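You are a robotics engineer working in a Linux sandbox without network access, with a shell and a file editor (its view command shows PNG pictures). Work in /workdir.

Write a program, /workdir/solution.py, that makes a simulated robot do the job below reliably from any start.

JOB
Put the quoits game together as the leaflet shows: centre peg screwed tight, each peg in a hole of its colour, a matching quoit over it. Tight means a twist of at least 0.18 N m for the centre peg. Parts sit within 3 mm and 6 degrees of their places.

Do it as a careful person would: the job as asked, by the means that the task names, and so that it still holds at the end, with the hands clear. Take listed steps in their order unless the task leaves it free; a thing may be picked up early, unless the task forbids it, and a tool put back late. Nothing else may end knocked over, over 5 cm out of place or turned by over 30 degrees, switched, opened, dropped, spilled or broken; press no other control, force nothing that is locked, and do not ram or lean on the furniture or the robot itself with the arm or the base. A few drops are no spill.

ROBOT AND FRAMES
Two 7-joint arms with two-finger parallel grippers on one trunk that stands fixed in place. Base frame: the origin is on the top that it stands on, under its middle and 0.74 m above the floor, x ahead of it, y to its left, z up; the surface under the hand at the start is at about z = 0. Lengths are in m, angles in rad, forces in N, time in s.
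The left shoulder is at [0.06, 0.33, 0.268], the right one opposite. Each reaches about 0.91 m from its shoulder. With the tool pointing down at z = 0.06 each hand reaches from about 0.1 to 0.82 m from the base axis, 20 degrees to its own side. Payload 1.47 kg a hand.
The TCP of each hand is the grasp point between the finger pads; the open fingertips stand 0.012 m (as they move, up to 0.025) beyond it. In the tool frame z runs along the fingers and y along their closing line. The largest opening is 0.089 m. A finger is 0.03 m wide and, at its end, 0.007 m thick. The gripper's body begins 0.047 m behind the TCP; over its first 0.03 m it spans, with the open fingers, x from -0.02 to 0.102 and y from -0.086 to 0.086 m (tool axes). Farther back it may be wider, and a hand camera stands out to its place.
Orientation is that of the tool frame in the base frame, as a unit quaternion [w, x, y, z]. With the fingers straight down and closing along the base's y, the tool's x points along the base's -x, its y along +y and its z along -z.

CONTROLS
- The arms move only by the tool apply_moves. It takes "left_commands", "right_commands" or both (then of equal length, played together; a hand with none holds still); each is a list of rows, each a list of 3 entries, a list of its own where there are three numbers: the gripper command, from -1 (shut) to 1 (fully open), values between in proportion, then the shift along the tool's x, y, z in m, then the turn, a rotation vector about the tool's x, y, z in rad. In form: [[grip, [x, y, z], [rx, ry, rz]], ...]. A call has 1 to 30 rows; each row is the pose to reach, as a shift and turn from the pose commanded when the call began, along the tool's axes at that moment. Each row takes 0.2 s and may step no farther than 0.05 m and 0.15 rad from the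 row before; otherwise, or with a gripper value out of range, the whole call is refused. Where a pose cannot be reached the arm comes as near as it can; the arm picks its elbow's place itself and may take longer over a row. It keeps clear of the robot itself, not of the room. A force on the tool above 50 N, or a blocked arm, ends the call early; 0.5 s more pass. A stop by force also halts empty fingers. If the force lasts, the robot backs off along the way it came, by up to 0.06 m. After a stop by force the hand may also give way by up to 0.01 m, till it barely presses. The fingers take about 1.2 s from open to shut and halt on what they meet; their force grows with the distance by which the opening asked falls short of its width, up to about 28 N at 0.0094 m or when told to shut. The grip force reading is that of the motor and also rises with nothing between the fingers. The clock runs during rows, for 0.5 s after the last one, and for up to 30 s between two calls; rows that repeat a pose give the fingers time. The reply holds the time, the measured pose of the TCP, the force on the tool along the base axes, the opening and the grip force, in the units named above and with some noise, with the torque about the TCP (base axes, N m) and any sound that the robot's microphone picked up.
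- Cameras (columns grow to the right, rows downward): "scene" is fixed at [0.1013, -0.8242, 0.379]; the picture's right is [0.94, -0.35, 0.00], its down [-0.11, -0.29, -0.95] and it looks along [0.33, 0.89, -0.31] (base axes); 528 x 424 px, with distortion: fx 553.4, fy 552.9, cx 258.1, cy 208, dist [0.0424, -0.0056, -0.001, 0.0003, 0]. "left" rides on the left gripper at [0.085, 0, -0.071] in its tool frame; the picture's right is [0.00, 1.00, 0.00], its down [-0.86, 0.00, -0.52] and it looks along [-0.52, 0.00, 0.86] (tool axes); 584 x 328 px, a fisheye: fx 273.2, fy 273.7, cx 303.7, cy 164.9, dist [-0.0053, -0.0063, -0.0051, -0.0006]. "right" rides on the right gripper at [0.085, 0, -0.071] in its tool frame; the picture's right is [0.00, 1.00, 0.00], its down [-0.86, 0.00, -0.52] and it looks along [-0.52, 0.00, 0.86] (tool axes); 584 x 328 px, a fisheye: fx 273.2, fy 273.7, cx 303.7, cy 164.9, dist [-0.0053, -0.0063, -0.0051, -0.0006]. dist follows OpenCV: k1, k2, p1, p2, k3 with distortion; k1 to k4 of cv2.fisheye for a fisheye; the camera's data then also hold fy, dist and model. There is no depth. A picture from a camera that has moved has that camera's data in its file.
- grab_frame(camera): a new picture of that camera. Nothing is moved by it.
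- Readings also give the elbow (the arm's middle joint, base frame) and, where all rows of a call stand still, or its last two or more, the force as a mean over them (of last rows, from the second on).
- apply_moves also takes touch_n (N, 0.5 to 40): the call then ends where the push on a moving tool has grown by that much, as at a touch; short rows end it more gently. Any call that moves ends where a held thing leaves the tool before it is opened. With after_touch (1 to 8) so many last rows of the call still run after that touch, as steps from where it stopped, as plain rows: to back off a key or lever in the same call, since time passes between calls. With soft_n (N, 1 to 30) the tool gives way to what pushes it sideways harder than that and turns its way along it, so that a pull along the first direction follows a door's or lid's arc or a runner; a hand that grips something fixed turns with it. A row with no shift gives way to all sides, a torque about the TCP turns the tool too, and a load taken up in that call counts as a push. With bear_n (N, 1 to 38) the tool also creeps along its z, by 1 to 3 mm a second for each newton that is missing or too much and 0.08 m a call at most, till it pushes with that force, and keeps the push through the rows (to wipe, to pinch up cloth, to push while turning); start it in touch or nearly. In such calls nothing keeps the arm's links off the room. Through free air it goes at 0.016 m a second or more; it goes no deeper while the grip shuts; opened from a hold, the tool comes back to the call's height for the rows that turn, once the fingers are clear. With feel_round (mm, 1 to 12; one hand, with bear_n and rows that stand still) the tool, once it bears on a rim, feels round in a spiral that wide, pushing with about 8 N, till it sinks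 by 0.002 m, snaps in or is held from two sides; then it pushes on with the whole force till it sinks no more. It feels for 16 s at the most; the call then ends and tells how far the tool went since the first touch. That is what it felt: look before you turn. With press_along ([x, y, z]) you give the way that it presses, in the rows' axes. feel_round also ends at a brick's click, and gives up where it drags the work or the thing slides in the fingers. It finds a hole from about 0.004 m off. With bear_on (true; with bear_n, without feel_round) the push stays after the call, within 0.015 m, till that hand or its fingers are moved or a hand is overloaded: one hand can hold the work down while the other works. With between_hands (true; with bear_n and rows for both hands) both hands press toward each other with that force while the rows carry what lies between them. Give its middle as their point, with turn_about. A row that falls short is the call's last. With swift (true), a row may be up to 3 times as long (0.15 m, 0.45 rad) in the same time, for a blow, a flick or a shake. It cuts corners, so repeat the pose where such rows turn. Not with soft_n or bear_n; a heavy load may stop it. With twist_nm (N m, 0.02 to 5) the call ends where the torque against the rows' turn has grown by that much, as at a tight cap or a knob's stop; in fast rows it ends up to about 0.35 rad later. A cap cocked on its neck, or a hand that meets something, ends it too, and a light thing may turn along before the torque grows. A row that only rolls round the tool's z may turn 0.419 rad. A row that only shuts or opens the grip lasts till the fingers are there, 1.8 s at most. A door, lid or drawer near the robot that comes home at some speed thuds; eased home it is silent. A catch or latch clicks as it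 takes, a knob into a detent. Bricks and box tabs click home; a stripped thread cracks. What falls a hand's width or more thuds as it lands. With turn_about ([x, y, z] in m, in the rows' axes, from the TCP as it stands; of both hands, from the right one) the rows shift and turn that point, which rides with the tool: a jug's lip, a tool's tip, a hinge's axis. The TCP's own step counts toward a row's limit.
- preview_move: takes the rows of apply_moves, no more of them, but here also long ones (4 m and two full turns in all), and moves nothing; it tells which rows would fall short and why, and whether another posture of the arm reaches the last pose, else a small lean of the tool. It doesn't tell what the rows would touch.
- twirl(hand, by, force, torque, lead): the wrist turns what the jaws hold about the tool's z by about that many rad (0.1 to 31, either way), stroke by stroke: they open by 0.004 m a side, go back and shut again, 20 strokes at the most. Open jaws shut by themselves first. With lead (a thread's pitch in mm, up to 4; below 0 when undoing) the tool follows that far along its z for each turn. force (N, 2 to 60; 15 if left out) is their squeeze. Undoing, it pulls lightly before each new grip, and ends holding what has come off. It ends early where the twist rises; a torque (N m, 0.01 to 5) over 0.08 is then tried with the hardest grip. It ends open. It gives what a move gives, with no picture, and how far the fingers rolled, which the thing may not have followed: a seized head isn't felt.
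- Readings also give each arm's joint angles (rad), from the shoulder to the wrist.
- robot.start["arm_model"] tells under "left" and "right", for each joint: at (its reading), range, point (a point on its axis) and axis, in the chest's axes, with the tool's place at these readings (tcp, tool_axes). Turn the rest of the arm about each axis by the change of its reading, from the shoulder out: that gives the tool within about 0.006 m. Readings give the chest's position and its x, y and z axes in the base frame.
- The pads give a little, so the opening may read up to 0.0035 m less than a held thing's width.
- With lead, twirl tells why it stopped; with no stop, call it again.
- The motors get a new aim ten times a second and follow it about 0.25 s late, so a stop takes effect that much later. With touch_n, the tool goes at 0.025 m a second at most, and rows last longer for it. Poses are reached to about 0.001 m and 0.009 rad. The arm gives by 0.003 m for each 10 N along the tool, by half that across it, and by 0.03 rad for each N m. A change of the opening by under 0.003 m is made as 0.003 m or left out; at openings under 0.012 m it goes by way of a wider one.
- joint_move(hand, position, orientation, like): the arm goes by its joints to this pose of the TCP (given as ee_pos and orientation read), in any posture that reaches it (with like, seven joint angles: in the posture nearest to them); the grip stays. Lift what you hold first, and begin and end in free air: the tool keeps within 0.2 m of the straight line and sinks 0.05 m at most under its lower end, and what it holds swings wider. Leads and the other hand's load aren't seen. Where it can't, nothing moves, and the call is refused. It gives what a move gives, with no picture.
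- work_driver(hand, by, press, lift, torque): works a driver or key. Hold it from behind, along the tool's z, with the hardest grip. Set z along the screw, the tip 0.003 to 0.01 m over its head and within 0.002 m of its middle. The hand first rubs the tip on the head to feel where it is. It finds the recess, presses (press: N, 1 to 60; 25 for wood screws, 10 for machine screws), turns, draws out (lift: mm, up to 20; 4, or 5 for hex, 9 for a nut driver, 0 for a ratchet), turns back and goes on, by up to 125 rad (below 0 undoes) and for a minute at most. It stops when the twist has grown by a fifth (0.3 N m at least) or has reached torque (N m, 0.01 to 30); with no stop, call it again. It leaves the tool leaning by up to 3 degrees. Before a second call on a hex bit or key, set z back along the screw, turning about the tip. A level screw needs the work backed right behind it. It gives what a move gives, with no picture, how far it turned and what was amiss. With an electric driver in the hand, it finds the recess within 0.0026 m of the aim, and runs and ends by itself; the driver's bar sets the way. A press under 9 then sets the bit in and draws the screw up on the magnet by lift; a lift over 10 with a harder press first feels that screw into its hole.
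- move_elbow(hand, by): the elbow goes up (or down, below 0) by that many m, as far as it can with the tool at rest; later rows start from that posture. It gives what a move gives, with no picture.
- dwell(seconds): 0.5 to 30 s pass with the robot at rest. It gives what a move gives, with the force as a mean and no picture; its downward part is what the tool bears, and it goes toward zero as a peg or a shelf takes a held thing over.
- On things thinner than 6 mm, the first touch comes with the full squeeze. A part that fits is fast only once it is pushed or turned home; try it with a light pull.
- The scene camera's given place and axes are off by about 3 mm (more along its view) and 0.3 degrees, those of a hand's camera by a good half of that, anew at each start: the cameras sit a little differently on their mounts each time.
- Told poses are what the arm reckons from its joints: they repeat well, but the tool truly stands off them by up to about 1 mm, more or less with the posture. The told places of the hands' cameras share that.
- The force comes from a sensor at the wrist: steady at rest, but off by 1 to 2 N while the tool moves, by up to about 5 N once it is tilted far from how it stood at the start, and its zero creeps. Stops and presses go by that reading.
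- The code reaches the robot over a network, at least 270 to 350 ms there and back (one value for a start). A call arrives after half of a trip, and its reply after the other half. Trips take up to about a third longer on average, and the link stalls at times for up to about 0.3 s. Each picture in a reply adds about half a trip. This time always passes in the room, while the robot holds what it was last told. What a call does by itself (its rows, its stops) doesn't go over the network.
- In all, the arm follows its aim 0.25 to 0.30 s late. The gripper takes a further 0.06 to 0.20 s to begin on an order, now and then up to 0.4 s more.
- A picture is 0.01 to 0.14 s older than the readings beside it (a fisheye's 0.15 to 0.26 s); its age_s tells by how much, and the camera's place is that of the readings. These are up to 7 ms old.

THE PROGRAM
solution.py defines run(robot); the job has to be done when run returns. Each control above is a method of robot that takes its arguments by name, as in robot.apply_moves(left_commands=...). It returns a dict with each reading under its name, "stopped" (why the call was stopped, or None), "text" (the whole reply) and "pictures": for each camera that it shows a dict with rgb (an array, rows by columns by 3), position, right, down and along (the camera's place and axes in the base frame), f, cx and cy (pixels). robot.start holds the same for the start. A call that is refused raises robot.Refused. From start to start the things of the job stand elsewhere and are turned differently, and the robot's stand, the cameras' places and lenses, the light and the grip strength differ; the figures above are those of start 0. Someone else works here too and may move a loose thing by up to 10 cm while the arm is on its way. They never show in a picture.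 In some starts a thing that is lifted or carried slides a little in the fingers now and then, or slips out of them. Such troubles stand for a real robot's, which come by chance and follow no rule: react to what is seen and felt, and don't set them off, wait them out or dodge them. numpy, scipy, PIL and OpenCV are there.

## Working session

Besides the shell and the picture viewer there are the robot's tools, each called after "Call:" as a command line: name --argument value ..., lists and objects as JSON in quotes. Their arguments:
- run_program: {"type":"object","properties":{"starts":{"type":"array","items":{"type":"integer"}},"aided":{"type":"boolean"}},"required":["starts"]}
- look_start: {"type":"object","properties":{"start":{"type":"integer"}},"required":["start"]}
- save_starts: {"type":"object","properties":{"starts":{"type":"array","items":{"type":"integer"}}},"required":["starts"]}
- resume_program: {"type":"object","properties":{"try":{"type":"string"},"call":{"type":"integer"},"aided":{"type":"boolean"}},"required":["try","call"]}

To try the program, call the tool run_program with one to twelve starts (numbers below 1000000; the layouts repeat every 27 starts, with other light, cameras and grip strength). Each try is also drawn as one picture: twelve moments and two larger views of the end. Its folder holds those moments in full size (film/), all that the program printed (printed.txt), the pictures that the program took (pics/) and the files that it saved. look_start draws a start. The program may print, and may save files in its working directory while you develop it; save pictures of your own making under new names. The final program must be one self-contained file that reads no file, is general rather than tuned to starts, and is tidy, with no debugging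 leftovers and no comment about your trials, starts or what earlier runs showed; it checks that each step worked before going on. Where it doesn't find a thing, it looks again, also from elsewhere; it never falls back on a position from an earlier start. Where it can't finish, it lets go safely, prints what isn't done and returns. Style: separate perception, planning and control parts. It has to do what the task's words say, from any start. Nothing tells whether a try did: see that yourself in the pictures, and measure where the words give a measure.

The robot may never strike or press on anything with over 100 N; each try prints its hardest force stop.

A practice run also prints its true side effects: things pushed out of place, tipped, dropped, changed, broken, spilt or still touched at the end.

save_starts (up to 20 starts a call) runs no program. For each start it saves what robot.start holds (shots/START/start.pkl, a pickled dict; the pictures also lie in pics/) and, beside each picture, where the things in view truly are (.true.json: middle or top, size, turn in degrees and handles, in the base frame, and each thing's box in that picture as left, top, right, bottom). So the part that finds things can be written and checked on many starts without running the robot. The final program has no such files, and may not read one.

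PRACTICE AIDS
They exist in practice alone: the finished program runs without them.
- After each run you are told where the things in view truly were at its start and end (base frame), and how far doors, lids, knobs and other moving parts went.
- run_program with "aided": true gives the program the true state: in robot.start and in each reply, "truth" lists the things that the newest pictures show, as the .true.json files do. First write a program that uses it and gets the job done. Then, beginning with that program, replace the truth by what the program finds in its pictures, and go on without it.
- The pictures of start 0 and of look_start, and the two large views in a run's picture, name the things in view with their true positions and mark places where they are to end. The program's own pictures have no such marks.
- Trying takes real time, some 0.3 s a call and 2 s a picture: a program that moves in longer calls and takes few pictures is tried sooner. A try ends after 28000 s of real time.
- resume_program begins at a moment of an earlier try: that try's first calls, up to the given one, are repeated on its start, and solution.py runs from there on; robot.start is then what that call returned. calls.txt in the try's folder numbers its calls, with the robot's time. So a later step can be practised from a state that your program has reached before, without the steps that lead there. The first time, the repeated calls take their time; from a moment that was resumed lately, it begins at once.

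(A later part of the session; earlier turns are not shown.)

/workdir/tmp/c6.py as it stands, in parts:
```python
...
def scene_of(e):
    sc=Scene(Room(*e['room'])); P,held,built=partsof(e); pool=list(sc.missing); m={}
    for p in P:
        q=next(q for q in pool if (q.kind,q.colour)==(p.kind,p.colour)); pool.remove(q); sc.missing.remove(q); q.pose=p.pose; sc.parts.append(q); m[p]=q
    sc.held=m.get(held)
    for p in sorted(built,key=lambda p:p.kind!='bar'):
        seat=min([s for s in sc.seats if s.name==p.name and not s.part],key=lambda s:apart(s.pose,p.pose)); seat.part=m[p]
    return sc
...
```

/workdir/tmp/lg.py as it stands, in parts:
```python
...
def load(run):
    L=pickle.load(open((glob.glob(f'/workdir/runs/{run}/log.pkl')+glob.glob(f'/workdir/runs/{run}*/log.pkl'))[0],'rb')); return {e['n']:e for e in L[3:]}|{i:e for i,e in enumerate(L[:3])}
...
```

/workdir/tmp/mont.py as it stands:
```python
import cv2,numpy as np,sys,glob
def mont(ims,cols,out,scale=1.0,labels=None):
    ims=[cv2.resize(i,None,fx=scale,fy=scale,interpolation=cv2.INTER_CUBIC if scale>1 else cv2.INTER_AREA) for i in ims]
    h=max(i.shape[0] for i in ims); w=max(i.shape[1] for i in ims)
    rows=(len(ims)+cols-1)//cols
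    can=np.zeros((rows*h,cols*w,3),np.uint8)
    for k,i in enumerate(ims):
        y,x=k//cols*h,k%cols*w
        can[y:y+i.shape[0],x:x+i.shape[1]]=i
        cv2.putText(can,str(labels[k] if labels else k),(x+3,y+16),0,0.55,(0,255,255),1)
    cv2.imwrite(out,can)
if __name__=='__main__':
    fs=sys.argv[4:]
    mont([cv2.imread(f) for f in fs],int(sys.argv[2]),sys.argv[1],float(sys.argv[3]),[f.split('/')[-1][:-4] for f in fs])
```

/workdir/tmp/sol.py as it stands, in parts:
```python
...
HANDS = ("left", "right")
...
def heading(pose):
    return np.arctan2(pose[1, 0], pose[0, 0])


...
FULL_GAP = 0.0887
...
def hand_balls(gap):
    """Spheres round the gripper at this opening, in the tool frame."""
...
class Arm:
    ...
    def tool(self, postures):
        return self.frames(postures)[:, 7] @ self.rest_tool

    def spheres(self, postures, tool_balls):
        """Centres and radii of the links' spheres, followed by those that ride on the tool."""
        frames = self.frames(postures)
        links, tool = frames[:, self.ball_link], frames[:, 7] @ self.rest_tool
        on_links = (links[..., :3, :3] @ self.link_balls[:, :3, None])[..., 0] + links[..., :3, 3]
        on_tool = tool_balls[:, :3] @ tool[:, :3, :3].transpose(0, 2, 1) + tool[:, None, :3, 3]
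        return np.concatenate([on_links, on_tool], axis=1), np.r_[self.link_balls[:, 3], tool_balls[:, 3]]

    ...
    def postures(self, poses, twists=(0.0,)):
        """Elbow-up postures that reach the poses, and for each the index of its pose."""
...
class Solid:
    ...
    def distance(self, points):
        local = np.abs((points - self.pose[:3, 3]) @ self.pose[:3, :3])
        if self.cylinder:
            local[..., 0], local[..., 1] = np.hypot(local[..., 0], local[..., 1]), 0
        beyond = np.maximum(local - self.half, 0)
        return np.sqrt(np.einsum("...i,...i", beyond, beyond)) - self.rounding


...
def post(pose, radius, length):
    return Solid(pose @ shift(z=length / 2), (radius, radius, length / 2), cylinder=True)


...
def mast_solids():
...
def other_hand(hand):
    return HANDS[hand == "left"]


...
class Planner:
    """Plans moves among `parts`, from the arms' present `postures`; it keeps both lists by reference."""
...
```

```bash
cd /workdir && for s in 21 2; do echo == $s; grep -nE "quoit|Trouble|VERIFY|in hand|touch|let go" runs/014_start$s/printed.txt | awk -F: '{print}' | sed -n '/TAKE .* quoit/,$p' | grep -v "stock\|LOOK" | cut -c1-150 | tail -48; done
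```

```text
== 21
137:[ 533  621 p47 c254]   in hand 0.88 d [0.2, 0.3, -0.0] rot [0.0, 0.0, -0.0] origin moved [0.2, 0.3, -0.0] [-1.4,-0.8,-0.3]
141:[ 546  637 p48 c260]    touch True [0.5, -0.3, 13.1] F [-0.8, 0.7, -0.1]
144:[ 552  648 p49 c263]    touch True [-0.3, -0.4, 1.5] F [-0.6, 0.4, -0.1]
146:[ 553  651 p49 c264]   let go at [310.3, 114.6, 6.5] F [-0.6, 0.1, 0.2]
149:[ 557  661 p50 c267] TAKE red quoit right cost 3.0 at [ 0.5   -0.271  0.01 ] tilt 50 q [-0.6  0.5  0.4  1.9  0.4  1.5 -2.5]
153:[ 591  695 p52 c280]   in hand 0.62 moved [-0.3, 0.0, 0.0] [-2.1,0.7,-1.4]t1/0.1
156:[ 599  704 p53 c283]   in hand 0.55 moved [1.5, -0.1, 0.0] [0.2,-0.2,-0.7]t1/0.0
158:[ 604  711 p53 c286]    touch True [0.0, 0.4, -0.3] F [0.8, -1.0, 0.9]
159:[ 604  713 p54 c287]   in hand 0.55 moved [-0.4, 0.0, 0.0] [-0.3,-0.6,-1.0]t1/0.0
161:[ 604  713 p54 c287]   let go at [310.7, 116.4, 20.0] F [0.8, -1.0, 0.9]
163:[ 609  720 p55 c290]   seated red quoit 0.56 off [-0.3, 1.9] lean 0.0 [-0.2,-0.1,-0.0]
164:Trouble: the red quoit does not sit right
165:[ 609  723 p55 c290] TAKE blue quoit right cost 2.9 at [ 0.414 -0.135  0.01 ] tilt 50 q [-0.3  0.2  0.4  2.2  0.6  1.4 -2.5]
169:[ 632  746 p57 c301]   in hand 0.63 moved [0.6, -0.4, 0.0] [-1.5,0.3,-1.6]t1/0.3
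172:[ 640  758 p58 c304]   in hand 0.47 moved [-0.3, 0.2, 0.0] [-1.8,0.9,-1.1]t1/0.4
174:[ 647  767 p58 c308]    touch True [0.3, 0.7, 0.1] F [0.8, -2.2, 1.3]
175:[ 647  768 p59 c309]   in hand 0.42 moved [0.1, -0.1, 0.0] [-1.1,0.2,-1.0]t1/0.4
177:[ 647  768 p59 c309]   let go at [410.9, 3.2, 20.0] F [0.8, -2.2, 1.3]
179:[ 651  776 p60 c312]   seated blue quoit 0.64 off [1.5, 1.6] lean 0.0 [-0.2,0.9,0.0]
180:Trouble: the blue quoit does not sit right
181:[ 651  779 p60 c312] TAKE red quoit right cost 3.1 at [ 0.344 -0.402  0.01 ] tilt 50 q [-1.3  0.4  0.9  2.1  0.2  1.5 -2.6]
185:[ 675  802 p62 c322]   in hand 0.53 moved [-0.6, 0.2, 0.0] [-0.6,-0.4,-1.3]t2/0.3
189:[ 682  813 p63 c325]   in hand 0.63 moved [-0.4, 0.1, 0.0] [-0.1,-0.2,-1.5]t1/0.1
191:[ 689  822 p63 c329]    touch True [-0.2, 0.5, -0.0] F [0.7, -1.6, 0.8]
192:[ 689  824 p64 c330]   in hand 0.52 moved [0.3, -0.1, 0.0] [-0.3,-0.3,-1.0]t1/0.1
194:[ 689  824 p64 c330]   let go at [295.7, -98.3, 20.0] F [0.7, -1.6, 0.8]
196:[ 694  830 p65 c333]   seated red quoit 0.57 off [0.2, 1.7] lean 0.0 [-0.1,1.1,-0.0]
197:[ 694  833 p65 c333] TAKE blue quoit left cost 3.7 at [ 0.192 -0.192  0.01 ] tilt 50 q [ 0.8  0.9  0.4  1.2  0.3  1.8 -2.4]
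201:Trouble: a move was refused (it found no way there; nothing moved)
204:[ 740  882 p67 c350]   in hand 0.65 moved [1.1, -1.1, 0.0] [-0.7,0.2,-0.8]t1/0.1
207:[ 750  894 p67 c353]    touch True [0.2, -0.1, 0.0] F [-5.4, -1.3, 0.3]
208:[ 750  894 p67 c353]   let go at [125.2, -125.1, 0.0] F [-5.4, -1.3, 0.3]
212:[ 761  908 p69 c359] TAKE blue quoit left cost 3.6 at [ 0.125 -0.127  0.01 ] tilt 50 q [ 0.9  0.7  0.4  1.4  0.1  1.8 -2.6]
216:Trouble: a move was refused (it found no way there; nothing moved)
219:[ 797  948 p71 c372]   in hand 0.73 moved [1.4, -1.5, 0.0] [0.2,-0.2,-0.6]t1/0.3
222:[ 807  960 p71 c375]    touch True [0.5, -0.7, -0.1] F [-5.2, -1.3, 0.7]
223:[ 807  960 p71 c375]   let go at [125.5, -125.7, 0.0] F [-5.2, -1.3, 0.7]
227:[ 817  973 p73 c381] TAKE blue quoit left cost 4.7 at [ 0.126 -0.125  0.01 ] tilt 50 q [ 1.1  0.6 -0.   1.6  0.6  1.6 -2.5]
231:[ 841  996 p75 c391]   in hand 0.51 moved [0.0, 0.4, 0.0] [0.3,0.5,-0.4]t1/0.3
235:[ 848 1007 p76 c394]   in hand 0.56 moved [0.0, 0.6, 0.0] [0.0,0.1,-0.9]t1/0.3
237:[ 854 1015 p76 c397]    touch True [0.1, -0.4, 0.2] F [1.0, 0.7, -0.3]
238:[ 854 1016 p77 c398]   in hand 0.43 moved [0.0, 0.1, 0.0] [-0.5,-0.1,-1.0]t1/0.3
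240:[ 854 1016 p77 c398]   let go at [195.5, 13.8, 20.0] F [1.0, 0.7, -0.3]
242:[ 859 1024 p78 c401]   seated blue quoit 0.56 off [-0.8, 0.6] lean 0.0 [-0.2,0.5,-0.0]
243:[ 859 1025 p78 c401] TAKE blue quoit left cost 4.8 at [0.41  0.003 0.03 ] tilt 50 q [ 0.4  0.3 -0.   2.   0.8  1.4 -2.4]
245:Trouble: the blue quoit is not where it was seen
277:Trouble: not found: blue quoit
307:Trouble: not found: blue quoit
== 2
138:[ 500  570 p50 c244]   let go at [381.5, 31.5, 20.0] F [0.5, -0.5, 0.2]
140:[ 504  577 p51 c247]   seated blue quoit 0.50 off [-0.7, -0.2] lean 0.0 [-2.3,-2.1,0.0]
141:[ 504  580 p51 c247] TAKE red quoit right cost 3.0 at [0.105 0.1   0.01 ] tilt 50 q [ 0.9  0.6  0.4  1.6  0.4  1.6 -2.5]
145:Trouble: a move was refused (it found no way there; nothing moved)
148:[ 539  623 p53 c260]   in hand 0.46 moved [-0.2, 0.2, 0.0] [0.2,-0.3,-0.9]t1/0.2
151:[ 549  636 p53 c263]    touch True [0.3, -0.4, 0.4] F [-0.2, -0.5, 0.0]
152:[ 549  636 p53 c263]   let go at [375.3, -250.4, -0.0] F [-0.2, -0.5, 0.0]
154:[ 552  644 p54 c266] TAKE red quoit right cost 3.4 at [0.321 0.349 0.01 ] tilt 50 q [ 0.8  0.7  0.3  1.5  0.9  0.8 -1.8]
158:[ 581  675 p56 c278]   in hand 0.42 moved [2.1, 0.6, 0.0] [-0.7,-0.6,-0.9]t1/0.0
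161:[ 588  686 p57 c281]   in hand 0.40 moved [-0.5, -0.2, 0.0] [-1.2,-1.2,-0.9]t1/0.1
164:Trouble: the lower bar is not seen under the red quoit
167:[ 597  698 p58 c285]   in hand 0.56 moved [-0.2, 0.1, 0.0] [-2.5,0.3,-1.2]t1/0.0
170:[ 606  710 p58 c288]    touch True [0.5, -0.2, 0.2] F [0.1, 0.5, -0.9]
171:[ 606  710 p58 c288]   let go at [375.5, 199.8, -0.0] F [0.1, 0.5, -0.9]
175:[ 613  722 p60 c293] TAKE red quoit left cost 3.2 at [0.377 0.199 0.01 ] tilt 50 q [-0.3  0.3  0.4  2.1  0.5  1.4 -2.5]
179:[ 649  760 p62 c306]   in hand 0.57 moved [-0.0, -0.0, 0.0] [1.3,1.7,-1.1]t1/0.2
182:[ 656  771 p63 c309]   in hand 0.64 moved [-0.1, -0.1, 0.0] [0.6,1.1,-0.7]t1/0.3
184:[ 661  776 p63 c311]    touch True [0.1, -0.0, -0.0] F [-0.3, 1.0, 1.5]
185:[ 661  777 p64 c312]   in hand 0.55 moved [0.2, 0.1, 0.0] [1.2,1.1,-1.0]t1/0.2
187:[ 661  778 p64 c312]   let go at [311.2, -100.9, 20.0] F [-0.3, 1.0, 1.5]
189:[ 665  784 p65 c315]   seated red quoit 0.56 off [1.0, -1.4] lean 0.0 [1.6,0.7,0.0]
190:[ 665  786 p65 c315] TAKE blue quoit left cost 3.1 at [ 0.133 -0.147  0.01 ] tilt 50 q [ 0.8  0.7  0.4  1.5  0.3  1.7 -2.5]
194:[ 699  823 p67 c328]   in hand 0.54 moved [-1.0, -0.8, 0.0] [1.5,0.9,0.6]t1/0.1
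198:[ 706  833 p68 c331]   in hand 0.41 moved [-0.4, -0.3, 0.0] [1.4,0.8,-0.2]t1/0.3
200:[ 710  839 p68 c333]    touch True [-0.4, -0.1, 0.5] F [-0.5, 0.9, 1.4]
201:[ 710  840 p69 c334]   in hand 0.37 moved [0.2, 0.1, 0.0] [1.1,0.1,-1.0]t1/0.2
203:[ 710  840 p69 c334]   let go at [178.1, -26.9, 20.0] F [-0.5, 0.9, 1.4]
205:[ 714  847 p70 c337]   seated blue quoit 0.66 off [0.6, -0.3] lean 0.0 [1.6,0.9,0.0]
206:[ 714  848 p70 c337] TAKE red quoit left cost 3.6 at [ 0.375 -0.25   0.01 ] tilt 50 q [ 1.6  0.5 -0.3  1.8 -1.   0.8  2. ]
210:[ 740  877 p72 c348]   in hand 0.49 moved [0.3, 0.3, 0.0] [0.3,0.1,-0.9]t2/0.2
213:[ 747  887 p73 c351]   in hand 0.40 moved [0.3, 0.3, 0.0] [0.6,0.5,-1.1]t1/0.4
215:[ 754  895 p73 c355]    touch True [-0.3, -0.4, -0.3] F [-0.8, -0.8, 1.7]
216:[ 754  896 p74 c356]   in hand 0.42 moved [-0.7, -0.7, 0.0] [-0.5,-0.6,-1.0]t1/0.2
218:[ 760  906 p74 c360]    touch True [0.2, 0.3, -0.1] F [-1.0, -0.9, 1.3]
219:[ 760  907 p75 c361]   in hand 0.52 moved [0.4, 0.4, 0.0] [0.7,0.3,-1.0]t1/0.2
221:[ 760  907 p75 c361]   let go at [251.7, 106.3, 20.0] F [-1.0, -0.9, 1.3]
223:[ 764  914 p76 c364]   seated red quoit 0.57 off [0.0, 0.1] lean 0.0 [0.7,-1.5,0.0]
224:[ 764  914 p76 c364] VERIFY 11
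238:[ 773  923 p77 c368]   seated red quoit 0.62 off [0.2, -0.4] lean 0.0 [0.4,-0.3,0.0]
240:[ 773  923 p77 c368]   seated red quoit 0.53 off [0.3, 0.4] lean 0.0 [-0.5,-1.7,0.0]
242:[ 773  923 p77 c368]   seated blue quoit 0.61 off [0.2, 0.4] lean 0.0 [-0.8,-0.5,-0.0]
244:[ 773  923 p77 c368]   seated blue quoit 0.65 off [-2.7, 0.5] lean 0.0 [-1.3,-0.0,0.0]
245:Trouble: the blue quoit does not sit right
246:[ 773  924 p77 c368] TAKE blue quoit right cost 5.0 at [0.381 0.032 0.03 ] tilt 50 q [ 1.5  0.6 -0.4  1.6 -0.4  1.7  2.5]
248:Trouble: the blue quoit is not where it was seen
259:Trouble: the right arm finds no way to a rest
284:Trouble: the right arm finds no free way
292:Trouble: the left arm finds no free way
```

```bash
cd /workdir && grep -nE "TAKE|Trouble|SOUND|STOP|JM|SHIFT|site|BRING|  q " runs/014_start16/printed.txt | cut -c1-170 | tail -42; sed -n 350,364p runs/014_start16/calls.txt | cut -c1-400
```

```text
65:Trouble: a move was refused (it found no way there; nothing moved)
67:[ 220  242 p23 c100]  BRING [[0.175, 0.025]]
68:Trouble: a move was refused (it found no way there; nothing moved)
70:[ 220  243 p23 c100]  BRING [[0.175, 0.025]]
73:[ 228  251 p24 c103]   q [ 0.7 -0.4 -0.   2.7  0.9  1.2  0.9]
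77:[ 240  265 p25 c108] TAKE centre peg left cost 0.3 at [0.172 0.022 0.058] tilt 0 q [ 1.2 -0.4 -0.   2.6 -0.   1.   0.4]
80:[ 256  278 p26 c115]  BRING [[0.349, 0.124]]
84:[ 260  284 p27 c118]   q [ 0.6 -0.4  0.   2.5  0.   1.   0.4]
109:[ 378  432 p37 c174]    STOP apply_moves stopped in row 13 (left hand): the torque grew by the amount asked; the commanded pose is now the measured one
127:[ 412  484 p38 c197] TAKE blue peg right cost 0.5 at [0.027 0.163 0.055] tilt 0 q [ 1.6  0.1  0.   2.  -0.   1.   1.1]
130:[ 442  511 p39 c209]  BRING [[0.381, 0.227], [0.322, 0.02]]
133:[ 446  517 p40 c212]   q [ 1.1 -0.1 -0.2  2.2 -0.   1.   0.4]
140:[ 465  544 p42 c222] TAKE red peg right cost 1.1 at [0.064 0.198 0.055] tilt 18 q [ 1.6  0.1  0.   2.  -0.4  0.9  1.4]
143:[ 482  560 p43 c229]  BRING [[0.249, 0.151], [0.457, 0.092]]
146:[ 488  570 p44 c233]   q [ 0.8  0.2  0.1  2.  -0.3  0.7  0.8]
153:[ 505  595 p46 c241] TAKE blue peg right cost 2.2 at [0.144 0.253 0.055] tilt 18 q [ 1.3  0.5 -0.   1.5  0.3  1.3  1.2]
156:[ 526  616 p47 c250]  BRING [[0.382, 0.227]]
159:[ 531  623 p48 c253]   q [0.9 0.8 0.  1.  0.3 1.4 1.2]
166:[ 550  652 p50 c263] TAKE red peg right cost 1.4 at [0.106 0.225 0.055] tilt 18 q [ 1.4  0.2 -0.   1.9  0.4  0.9  1.7]
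169:[ 568  669 p51 c271]  BRING [[0.248, 0.152]]
172:[ 572  675 p52 c274]   q [1.1 0.4 0.  1.7 0.2 1.3 0.8]
182:[ 596  708 p55 c287] TAKE red quoit left cost 3.0 at [0.598 0.557 0.01 ] tilt 50 q [-0.1  0.8 -0.   1.2 -0.6  1.7  2.4]
185:[ 625  732 p56 c299]  BRING [[0.25, 0.152], [0.456, 0.094]]
188:[ 630  741 p57 c302]   q [ 1.2  0.5 -0.4  1.7 -0.4  1.6  2.5]
197:[ 643  765 p60 c310] TAKE blue quoit left cost 2.8 at [0.498 0.405 0.01 ] tilt 50 q [ 0.4  0.7 -0.4  1.5 -0.3  1.6  2.4]
200:[ 662  782 p61 c317]  BRING [[0.382, 0.226], [0.323, 0.02]]
204:[ 668  791 p62 c321]   q [ 1.4  0.5 -0.4  1.7 -0.4  1.6  2.5]
213:[ 682  814 p65 c329] TAKE blue quoit left cost 3.2 at [0.473 0.632 0.01 ] tilt 50 q [ 0.   0.6 -0.4  1.6 -0.4  1.5  2.4]
216:[ 703  833 p66 c337]  BRING [[0.38, 0.227]]
220:[ 714  848 p67 c341]   q [-0.4  0.3  0.4  2.1  0.5  1.5 -2.5]
229:[ 730  874 p70 c351] TAKE red quoit left cost 3.9 at [0.288 0.536 0.01 ] tilt 50 q [ 0.   0.2 -0.4  2.3 -0.6  1.4  2.6]
232:[ 753  894 p71 c359]  BRING [[0.249, 0.153]]
235:[ 759  908 p72 c362]    SOUND {'heard': 'thud, thud'}
239:Trouble: a move was refused (it found no way there; nothing moved)
241:[ 759  913 p73 c363]  BRING [[0.55, 0.225]]
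242:[ 763  919 p73 c364]    SOUND {'heard': 'thud'}
245:[ 765  922 p74 c366]   q [ 0.8  0.7 -0.4  1.6 -0.5  1.4  2.2]
247:Trouble: the red quoit does not come to rest on the table
249:[ 775  939 p75 c369]  BRING [[0.55, 0.275]]
252:[ 779  944 p76 c372]   q [ 0.7  0.7 -0.4  1.5 -0.4  1.5  2.3]
258:[ 794  962 p78 c379] TAKE red quoit left cost 3.0 at [0.549 0.273 0.01 ] tilt 50 q [ 0.8  0.6 -0.4  1.7 -0.5  1.5  2.4]
260:Trouble: the fingers met something on their way down to the red quoit
350 730.2 s apply_moves
351 730.6 s grab_frame
352 733.1 s apply_moves
353 738.2 s joint_move
354 741.1 s joint_move
355 741.5 s grab_frame
356 743.0 s apply_moves
357 748.6 s apply_moves
358 750.5 s apply_moves
359 752.6 s apply_moves
360 755.9 s joint_move
361 756.3 s grab_frame
362 759.4 s joint_move
363 759.8 s grab_frame
364 763.4 s joint_move
```

```bash
cd /workdir && sed -n 55,72p runs/014_start16/printed.txt | cut -c1-200; sed -n 195,240p runs/014_start16/printed.txt | cut -c1-200; cat tmp/lg.py
```

```text
[ 198  219 p22 c91] TAKE centre peg left cost 1.1 at [0.232 0.018 0.014] tilt 45 q [ 2.   0.6 -0.9  1.8  0.1  1.6  2.6]
[ 209  229 p23 c96]   track lb[0.1,0.2,0.0]y-0.3 ub[0.1,0.2,0.0]y-0.4 h[-0.5,1.2,-0.0]y0.5 cp[-0.2,0.7,0.3]t92/91.3
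[ 220  240 p23 c100]   took True 0.0248 23.7
[ 220  240 p23 c100]  BRING [[0.175, 0.025]]
Trouble: a move was refused (it found no way there; nothing moved)
[ 220  241 p23 c100] PUT BACK
[ 220  241 p23 c100]  BRING [[0.175, 0.025]]
Trouble: a move was refused (it found no way there; nothing moved)
[ 220  241 p23 c100] PUT BACK
[ 220  241 p23 c100]  BRING [[0.175, 0.025]]
Trouble: a move was refused (it found no way there; nothing moved)
[ 220  242 p23 c100] PUT BACK
[ 220  242 p23 c100]  BRING [[0.175, 0.025]]
Trouble: a move was refused (it found no way there; nothing moved)
[ 220  243 p23 c100] PUT BACK
[ 220  243 p23 c100]  BRING [[0.175, 0.025]]
[ 226  250 p24 c102]   in hand 0.68 d [-0.3, 0.2, 0.3] rot [0.0, -0.0, 0.0] origin moved [-0.3, 0.2, 0.3] [-0.6,-0.7,-0.2]
[ 226  250 p24 c102]   track 
[ 643  764 p60 c310]   seat True [0.5,-0.1,-0.0]y0.5 [455.7, 94.2]
[ 643  764 p60 c310]   seated red quoit 0.51 off [0.3, -1.0] lean 0.0 [-0.9,-0.8,-0.0]
[ 643  765 p60 c310] TAKE blue quoit left cost 2.8 at [0.498 0.405 0.01 ] tilt 50 q [ 0.4  0.7 -0.4  1.5 -0.3  1.6  2.4]
[ 650  771 p61 c313]   track rq[-0.2,0.5,0.0] bq[0.2,-0.5,0.0] bq[0.1,-0.5,0.0]
[ 662  782 p61 c317]   took True 0.0143 23.7
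[ 662  782 p61 c317]  BRING [[0.382, 0.226], [0.323, 0.02]]
[ 666  788 p62 c320]   in hand 0.54 moved [-0.1, -0.4, 0.0] [0.7,1.2,-1.2]t2/0.0
[ 666  788 p62 c320]   track lb[0.2,1.0,-0.0]y0.5 h[-1.1,1.9,0.0]y0.6
[ 666  788 p62 c320]   seat True [-0.5,0.8,0.0]y0.5 [322.9, 20.5]
[ 668  791 p62 c321]   q [ 1.4  0.5 -0.4  1.7 -0.4  1.6  2.5]
[ 673  798 p63 c323]   in hand 0.49 moved [-0.0, -0.1, 0.0] [0.6,1.0,-1.0]t2/0.1
[ 673  798 p63 c323]   seat True [-0.4,0.3,0.0]y0.4 [322.7, 20.1]
[ 678  804 p63 c325]    touch True [0.0, 0.1, -0.2] F [2.2, -2.8, 1.7]
[ 678  806 p64 c326]   in hand 0.46 moved [-0.1, -0.3, 0.0] [0.7,0.8,-1.0]t2/0.0
[ 678  806 p64 c326]   seat True [-0.1,0.1,0.0]y0.3 [322.8, 19.9]
[ 678  806 p64 c326]   let go at [322.7, 19.8, 20.0] F [2.2, -2.8, 1.7]
[ 682  813 p65 c329]   seat True [-0.7,0.8,0.0]y0.4 [322.5, 20.5]
[ 682  813 p65 c329]   seated blue quoit 0.64 off [-0.5, -0.9] lean 0.0 [0.0,0.6,0.0]
[ 682  814 p65 c329] TAKE blue quoit left cost 3.2 at [0.473 0.632 0.01 ] tilt 50 q [ 0.   0.6 -0.4  1.6 -0.4  1.5  2.4]
[ 691  821 p66 c333]   track rq[-0.2,0.4,0.0] bq[0.1,-0.8,0.0]
[ 703  833 p66 c337]   took True 0.0119 23.8
[ 703  833 p66 c337]  BRING [[0.38, 0.227]]
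[ 712  845 p67 c340]   in hand 0.69 moved [0.9, 0.9, 0.0] [0.1,-0.1,0.1]
[ 712  846 p67 c340]   track lb[-0.1,0.1,0.0]y0.2 h[-0.9,0.3,0.0]y0.7
[ 712  846 p67 c340]   seat True [-0.3,0.8,0.0]y0.3 [380.7, 227.0]
[ 714  848 p67 c341]   q [-0.4  0.3  0.4  2.1  0.5  1.5 -2.5]
[ 719  855 p68 c343]   in hand 0.38 moved [1.0, 1.0, 0.0] [0.7,0.7,0.7]t1/0.3
[ 719  855 p68 c343]   seat True [-0.6,0.4,0.0]y0.3 [380.4, 226.6]
[ 726  864 p68 c347]    touch True [-0.2, 0.2, 0.4] F [0.1, 1.4, 1.1]
[ 726  866 p69 c348]   in hand 0.44 moved [-0.2, -0.2, 0.0] [-0.0,-0.3,-0.0]
[ 726  866 p69 c348]   seat True [0.0,0.4,0.0]y0.6 [380.5, 226.8]
[ 726  866 p69 c348]   let go at [380.0, 226.8, 20.0] F [0.1, 1.4, 1.1]
[ 730  873 p70 c351]   seat True [0.5,1.3,0.0]y0.2 [381.7, 227.5]
[ 730  873 p70 c351]   seated blue quoit 0.68 off [-1.2, -0.8] lean 0.0 [0.4,-0.4,0.0]
[ 730  874 p70 c351] TAKE red quoit left cost 3.9 at [0.288 0.536 0.01 ] tilt 50 q [ 0.   0.2 -0.4  2.3 -0.6  1.4  2.6]
[ 741  883 p71 c355]   track rq[0.5,0.3,0.0]
[ 753  894 p71 c359]   took True 0.0143 24.2
[ 753  894 p71 c359]  BRING [[0.249, 0.153]]
[ 756  900 p72 c361]   in hand 0.46 moved [-0.2, -0.7, 0.0] [0.1,1.7,-1.0]t1/0.2
[ 756  900 p72 c361]   track ub[116.4,-135.2,0.0]y-66.2 h[-1.5,0.8,0.0]y0.5 lb[116.4,-135.2,0.0]y-67.9
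[ 759  908 p72 c362]    SOUND {'heard': 'thud, thud'}
[ 759  910 p73 c363]   in hand 0.52 moved [-0.5, -0.1, 0.0] [0.8,0.5,-1.8]t2/0.1
[ 759  910 p73 c363]   track 
[ 759  910 p73 c363]   seat False [-20.6,-63.2,0.0]y-64.9 [457.1, 94.4]
Trouble: a move was refused (it found no way there; nothing moved)
[ 759  913 p73 c363] PUT BACK
import sys,pickle,time,glob; sys.path.insert(0,'/workdir/tmp')
from sol import *
from mont import mont
np.set_printoptions(suppress=True, linewidth=200, legacy='1.25')
st0=pickle.load(open('/workdir/shots/0/start.pkl','rb')); arms={h:Arm(st0,h) for h in HANDS}
def mm(v): return np.round(np.asarray(v) * 1000, 1).tolist()
def load(run):
    L=pickle.load(open((glob.glob(f'/workdir/runs/{run}/log.pkl')+glob.glob(f'/workdir/runs/{run}*/log.pkl'))[0],'rb')); return {e['n']:e for e in L[3:]}|{i:e for i,e in enumerate(L[:3])}
def toolof(st,h):
    T=shift(*st[h+'_ee_pos']);T[:3,:3]=Rotation.from_quat(np.roll(st[h+'_orientation'],-1)).as_matrix();return T
def viewof(e,mount=None):
    v=View(dict(e['pic'],rgb=cv2.imdecode(e['png'],1)),e['mount'] if mount is None else mount); st=e['st']
    for h in HANDS:
        C,r=arms[h].spheres(st[h+'_joint angles'],hand_balls(st[h+'_finger_gap'])); v.hide(np.c_[C[0],r])
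    v.hide(mast_balls()); return v
def partsof(e):
    P=[];held=None;built=[]
    for k,c,pose,h,b in e['parts']:
        p=Part(k,c,pose); P.append(p)
        if h: held=p; p.pose=toolof(e['st'],e['camera'])@e['grip']
        if b: built.append(p)
    return P,held,built
def named(P,n): return [p for p in P if p.name==n]
def draw(view,items,S=3,crop=None,reach=2,gamma=.7):
    im=cv2.resize(view.rgb[...,::-1].astype(np.uint8),None,fx=S,fy=S,interpolation=cv2.INTER_CUBIC)
    im=(255*(im/255.)**gamma).astype(np.uint8); U=[]
    for it in items:
        e,pose=(match_part(view,it,reach),it.pose) if isinstance(it,Part) else it
        if not len(e.points): continue
        uv=view.project(carry(pose,e.points)); U.append(uv)
        for a,b,w in zip(uv,e.found,e.weights):
            cv2.circle(im,tuple(np.round((a+.5)*S-.5).astype(int)),1,(255,255,255),-1)
            if w>.2: cv2.circle(im,tuple(np.round((b+.5)*S-.5).astype(int)),1,(0,255,0),-1)
    if crop is None: return im
    if np.isscalar(crop):
        U=np.vstack(U); lo=np.maximum(U.min(0)-crop,0).astype(int); hi=(U.max(0)+crop).astype(int); crop=(*lo,*hi)
    return im[crop[1]*S:crop[3]*S,crop[0]*S:crop[2]*S]
def fitin(im,w=500,h=420):
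    s=min(w/im.shape[1],h/im.shape[0]); return cv2.resize(im,None,fx=s,fy=s,interpolation=cv2.INTER_AREA if s<1 else cv2.INTER_CUBIC)
def sheet(run,ns,cols=3,w=584,crop=None,over=True):
    L=load(run); ims=[]
    for n in ns:
        e=L[n]; v=viewof(e); P,held,built=partsof(e)
        ims.append(fitin(draw(v,[p for p in P if np.linalg.norm(p.middle-v.eye)<.5] if over else [],2,crop),w,w))
    mont(ims,cols,'/workdir/tmp/a.jpg',labels=[str(n) for n in ns])
if __name__=='__main__':
    a=sys.argv; sheet(a[1],list(map(int,a[2].split(','))),int(a[3]) if len(a)>3 else 3,int(a[4]) if len(a)>4 else 584)
```

View /workdir/runs/014_start16/film.png

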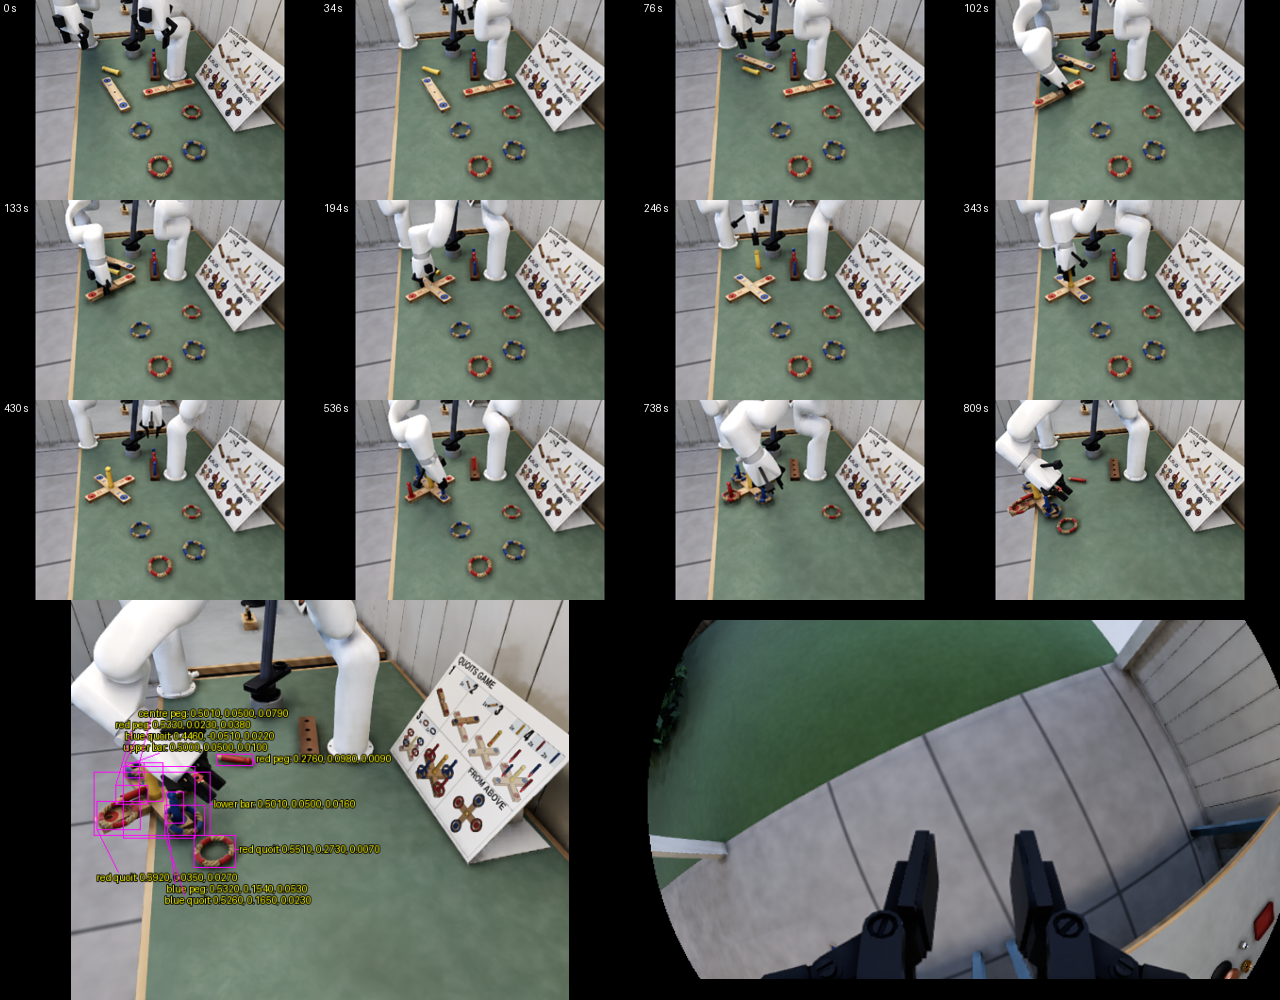

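```bash
cd /workdir/tmp && python3 lg.py 014_start16 71,72,73 2 640 && python3 - <<'E'
from lg import *
L=load('014_start16')
for n in (71,72,73):
    print(n,[(t['name'],t['centre'],t['yaw']) for t in L[n]['truth'] if 'bar' in t['name']])
    print('   est',[(k,c,p[:2,3].round(3),np.degrees(heading(p)).round()) for k,c,p,h,b in L[n]['parts'] if k=='bar'])
E
```

```text
71 [('lower bar', [0.352, 0.123, 0.016], 164.0), ('upper bar', [0.352, 0.123, 0.01], 74.0)]
   est [('bar', 'red', array([0.353, 0.124]), 164.0), ('bar', 'blue', array([0.353, 0.124]), 74.0)]
72 [('lower bar', [0.352, 0.123, 0.016], 164.0), ('upper bar', [0.352, 0.123, 0.01], 74.0)]
   est [('bar', 'red', array([0.353, 0.124]), 164.0), ('bar', 'blue', array([0.353, 0.124]), 74.0)]
73 [('lower bar', [0.489, 0.051, 0.016], 161.0), ('upper bar', [0.489, 0.051, 0.01], 71.0)]
   est [('bar', 'red', array([ 0.468, -0.012]), 96.0), ('bar', 'blue', array([ 0.468, -0.012]), 8.0)]
```

View /workdir/tmp/a.jpg

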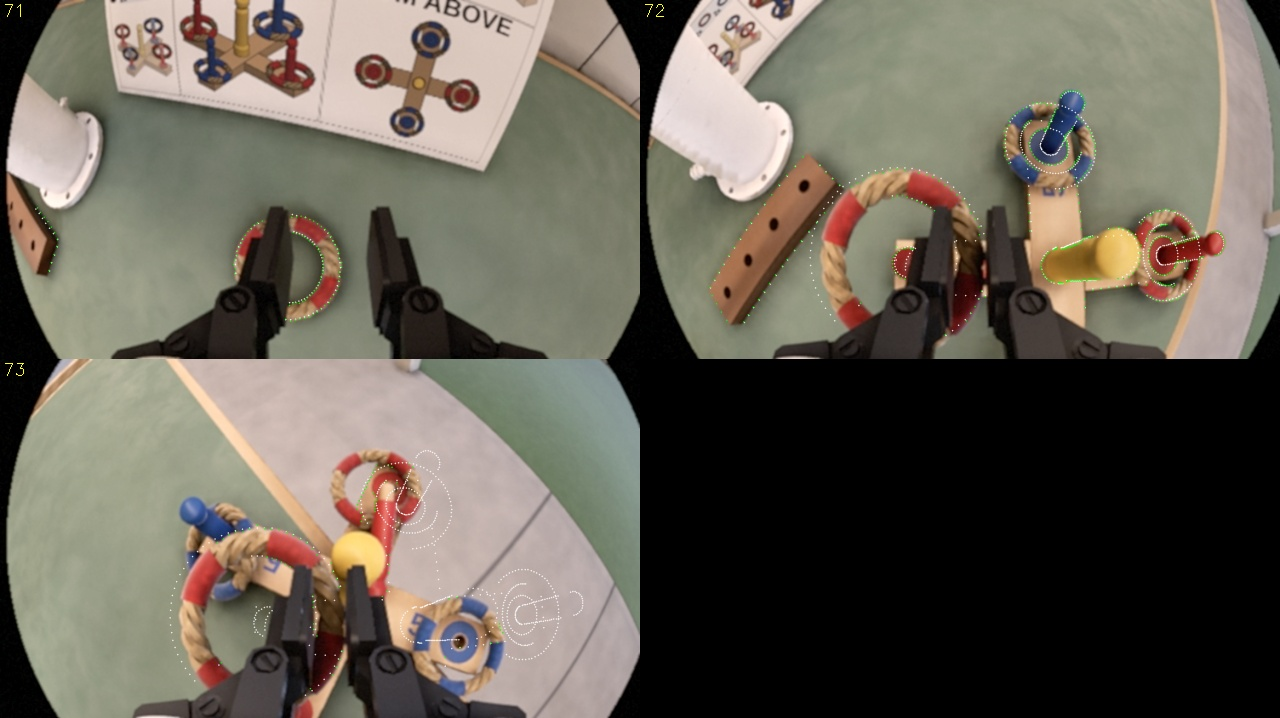

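```bash
cd /workdir/tmp && cat c6.py && cat > r1.py <<'E'
from lg import *
from c6 import scene_of
def diag(pl,h,q,tb):
    arm=pl.arms[h]; C,r=arm.spheres(q,tb); link=np.r_[arm.ball_link,np.full(len(tb),7)]
    out={}
    mv=link>1
    d=np.min([s.distance(C[0][mv])-r[mv] for s in mast_solids()],0); out['mast']=(round(d.min()*1000),link[mv][d.argmin()])
    o=pl.arms[other_hand(h)]; C2,r2=o.spheres(pl.postures[other_hand(h)],hand_balls(FULL_GAP))
    d=np.linalg.norm(C[0][:,None]-C2[0],axis=-1)-r[:,None]-r2; out['other']=(round(d.min()*1000),link[d.min(1).argmin()])
    a,b=link>4,link<3; d=np.linalg.norm(C[0][a][:,None]-C[0][b],axis=-1)-r[a][:,None]-r[b]; out['own']=round(d.min()*1000)
    out['tcp']=arm.tool(q)[0][:3,3].round(3).tolist()
    return out
for run,n,h in (('014_start16',23,'left'),('014_start21',66,'left'),('014_start21',70,'left'),('014_start21',74,'left'),('014_start2',52,'right')):
    L=load(run); e=L[n]; sc=scene_of(e); post={k:np.array(e['st'][k+'_joint angles']) for k in HANDS}
    pl=Planner(arms,sc.room,sc.parts,post)
    print(run,n,e['camera'],post[h].round(2),post[other_hand(h)].round(2),diag(pl,h,post[h],hand_balls(.014)))
E
python3 r1.py; sed -n 197,232p ../runs/014_start21/printed.txt | cut -c1-160; sed -n 141,148p ../runs/014_start2/printed.txt | cut -c1-160
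```

```text
from lg import *
def scene_of(e):
    sc=Scene(Room(*e['room'])); P,held,built=partsof(e); pool=list(sc.missing); m={}
    for p in P:
        q=next(q for q in pool if (q.kind,q.colour)==(p.kind,p.colour)); pool.remove(q); sc.missing.remove(q); q.pose=p.pose; sc.parts.append(q); m[p]=q
    sc.held=m.get(held)
    for p in sorted(built,key=lambda p:p.kind!='bar'):
        seat=min([s for s in sc.seats if s.name==p.name and not s.part],key=lambda s:apart(s.pose,p.pose)); seat.part=m[p]
    return sc
def terr(e,part):
    T = [t for t in e['truth'] if t['name'].endswith(part.name if part.kind != 'holder' else 'holder')]
    if not T: return '?'
    t = min(T, key=lambda t: np.linalg.norm(part.middle - t['centre']))
    mid = part.middle if part.is_rod else carry(part.pose, [0, 0, {'quoit': .007, 'holder': .011}.get(part.kind, .016 if part.colour == 'red' else .01)])
    s = str(mm(mid - t['centre'])).replace(' ', '')
    if part.kind in ('bar', 'holder'): s += 'y%.1f' % wrap(np.degrees(heading(part.pose)) - t['yaw'], 180)
    if t['tilt'] or lean(part.pose) > .01: s += 't%d/%.1f' % (t['tilt'], np.degrees(lean(part.pose)))
    return s
def short(p): return ''.join(w[0] for w in p.name.split())
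if __name__=='__main__':
  L=load('012')
  for n in (12,13,14,15,16,23,24,35,36,37,38,39,40,44,45,46,48,49,56,57,58,60,61,62,64,65,163,168,169):
    e=L[n]; v=viewof(e); sc=scene_of(e); t=time.time()
    seen=sc.track(v); print(n,'%.1fs'%(time.time()-t),' '.join(short(p)+terr(e,p) for p in seen))
    if sc.held and sc.held.kind=='bar':
        tool=toolof(e['st'],e['camera']); s,f=find_in_hand(v,sc.held,tool); ok=sc.measure_seat(v,sc.seats[1])
        print('     held %.2f'%s,terr(e,f),'seat',ok,terr(e,sc.lower),'offset',mm((f.pose-sc.seats[1].pose)[:3,3]))
    for seat in sc.seats[2:]:
        if seat.part and in_plain_view(v,seat.part):
            ok=sc.measure_seat(v,seat); s,f=sc.find_seated(v,seat); print('     seated',seat.name,ok,'%.2f'%s,mm((f.pose-seat.pose)[:2,3]),terr(e,f))
014_start16 23 left [ 1.92  0.58 -0.82  1.81  0.07  1.65  2.64] [-1.92  0.2  -0.01  0.75  0.    1.5  -0.  ] {'mast': (87, 3), 'other': (110, 6), 'own': 230, 'tcp': [0.233, -0.005, 0.136]}
014_start21 66 left [ 0.81  0.88  0.37  1.18  0.27  1.79 -2.42] [-1.48  0.19 -0.14  0.77  0.04  1.48 -0.02] {'mast': (160, 7), 'other': (90, 7), 'own': 261, 'tcp': [0.212, -0.163, 0.136]}
014_start21 70 left [ 0.89  0.75  0.41  1.41  0.13  1.82 -2.64] [-2.    0.2  -0.15  0.74  0.05  1.5  -0.02] {'mast': (85, 7), 'other': (95, 7), 'own': 254, 'tcp': [0.157, -0.108, 0.135]}
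014_start21 74 left [ 1.14  0.61  0.    1.59  0.63  1.59 -2.47] [-1.72  0.2  -0.04  0.75  0.01  1.5  -0.  ] {'mast': (115, 7), 'other': (67, 7), 'own': 241, 'tcp': [0.125, -0.161, 0.136]}
014_start2 52 right [ 0.87  0.64  0.43  1.61  0.34  1.58 -2.44] [-1.81  0.2  -0.16  0.76  0.05  1.5  -0.02] {'mast': (80, 7), 'other': (63, 7), 'own': 242, 'tcp': [0.097, 0.133, 0.135]}
[ 694  833 p65 c333] TAKE blue quoit left cost 3.7 at [ 0.192 -0.192  0.01 ] tilt 50 q [ 0.8  0.9  0.4  1.2  0.3  1.8 -2.4]
[ 714  849 p66 c341]   track ub[0.2,-0.3,0.0]y-0.7 bq[0.5,0.0,0.0]
[ 726  860 p66 c345]   took True 0.0136 27.6
[ 726  860 p66 c345]  BRING [[0.41, 0.001], [0.196, 0.015]]
Trouble: a move was refused (it found no way there; nothing moved)
[ 733  870 p66 c347] PUT BACK
[ 733  870 p66 c347]  BRING [[0.125, -0.125]]
[ 740  882 p67 c350]   in hand 0.65 moved [1.1, -1.1, 0.0] [-0.7,0.2,-0.8]t1/0.1
[ 740  882 p67 c350]   track lb[-1.0,-0.7,0.0]y0.0 ub[0.0,-0.7,0.0]y-0.6
[ 743  884 p67 c351]   q [ 0.9  0.7  0.4  1.4  0.1  1.8 -2.6]
[ 750  894 p67 c353]    touch True [0.2, -0.1, 0.0] F [-5.4, -1.3, 0.3]
[ 750  894 p67 c353]   let go at [125.2, -125.1, 0.0] F [-5.4, -1.3, 0.3]
[ 754  899 p68 c356]   track ub[0.5,-1.0,0.0]y-0.6 rq[-0.4,-1.1,0.0]
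[ 754  899 p68 c356]  LOOK AT [ 0.13 -0.13  0.  ]
[ 761  905 p69 c359]   stock 1 missing []
[ 761  908 p69 c359] TAKE blue quoit left cost 3.6 at [ 0.125 -0.127  0.01 ] tilt 50 q [ 0.9  0.7  0.4  1.4  0.1  1.8 -2.6]
[ 771  917 p70 c363]   track lb[-0.8,-0.6,0.0]y0.0 ub[0.2,-0.6,0.0]y-0.6 rq[-0.4,-0.5,0.0] bq[0.2,0.3,0.0]
[ 783  928 p70 c367]   took True 0.0122 28.0
[ 783  928 p70 c367]  BRING [[0.41, 0.001], [0.196, 0.014]]
Trouble: a move was refused (it found no way there; nothing moved)
[ 790  938 p70 c369] PUT BACK
[ 790  938 p70 c369]  BRING [[0.125, -0.125]]
[ 797  948 p71 c372]   in hand 0.73 moved [1.4, -1.5, 0.0] [0.2,-0.2,-0.6]t1/0.3
[ 797  948 p71 c372]   track lb[-0.8,-1.0,0.0]y0.1 ub[0.2,-1.0,-0.0]y-0.6 rq[-0.6,-1.5,0.0]
[ 799  950 p71 c373]   q [ 0.9  0.7  0.4  1.4  0.1  1.8 -2.6]
[ 807  960 p71 c375]    touch True [0.5, -0.7, -0.1] F [-5.2, -1.3, 0.7]
[ 807  960 p71 c375]   let go at [125.5, -125.7, 0.0] F [-5.2, -1.3, 0.7]
[ 810  965 p72 c378]   track lb[-0.7,-0.8,0.0]y0.0 ub[0.3,-0.8,-0.0]y-0.6 rq[-0.5,-1.1,0.0]
[ 810  965 p72 c378]  LOOK AT [ 0.13 -0.13  0.  ]
[ 817  971 p73 c381]   stock 1 missing []
[ 817  973 p73 c381] TAKE blue quoit left cost 4.7 at [ 0.126 -0.125  0.01 ] tilt 50 q [ 1.1  0.6 -0.   1.6  0.6  1.6 -2.5]
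[ 827  981 p74 c385]   track bq[0.2,0.3,0.0]
[ 838  991 p74 c389]   took True 0.0129 27.9
[ 838  991 p74 c389]  BRING [[0.41, 0.0], [0.196, 0.014]]
[ 841  996 p75 c391]   in hand 0.51 moved [0.0, 0.4, 0.0] [0.3,0.5,-0.4]t1/0.3
[ 841  997 p75 c391]   track bq[-1.8,-0.3,0.0]
[ 504  580 p51 c247] TAKE red quoit right cost 3.0 at [0.105 0.1   0.01 ] tilt 50 q [ 0.9  0.6  0.4  1.6  0.4  1.6 -2.5]
[ 518  593 p52 c252]   track ub[-0.4,1.4,0.0]y1.2 bq[0.4,-1.7,0.0] rq[-1.1,0.4,0.0]
[ 530  605 p52 c256]   took True 0.0137 27.7
[ 530  605 p52 c256]  BRING [[0.309, -0.1], [0.25, 0.106]]
Trouble: a move was refused (it found no way there; nothing moved)
[ 531  608 p52 c257] PUT BACK
[ 531  608 p52 c257]  BRING [[0.375, -0.25]]
[ 539  623 p53 c260]   in hand 0.46 moved [-0.2, 0.2, 0.0] [0.2,-0.3,-0.9]t1/0.2
```

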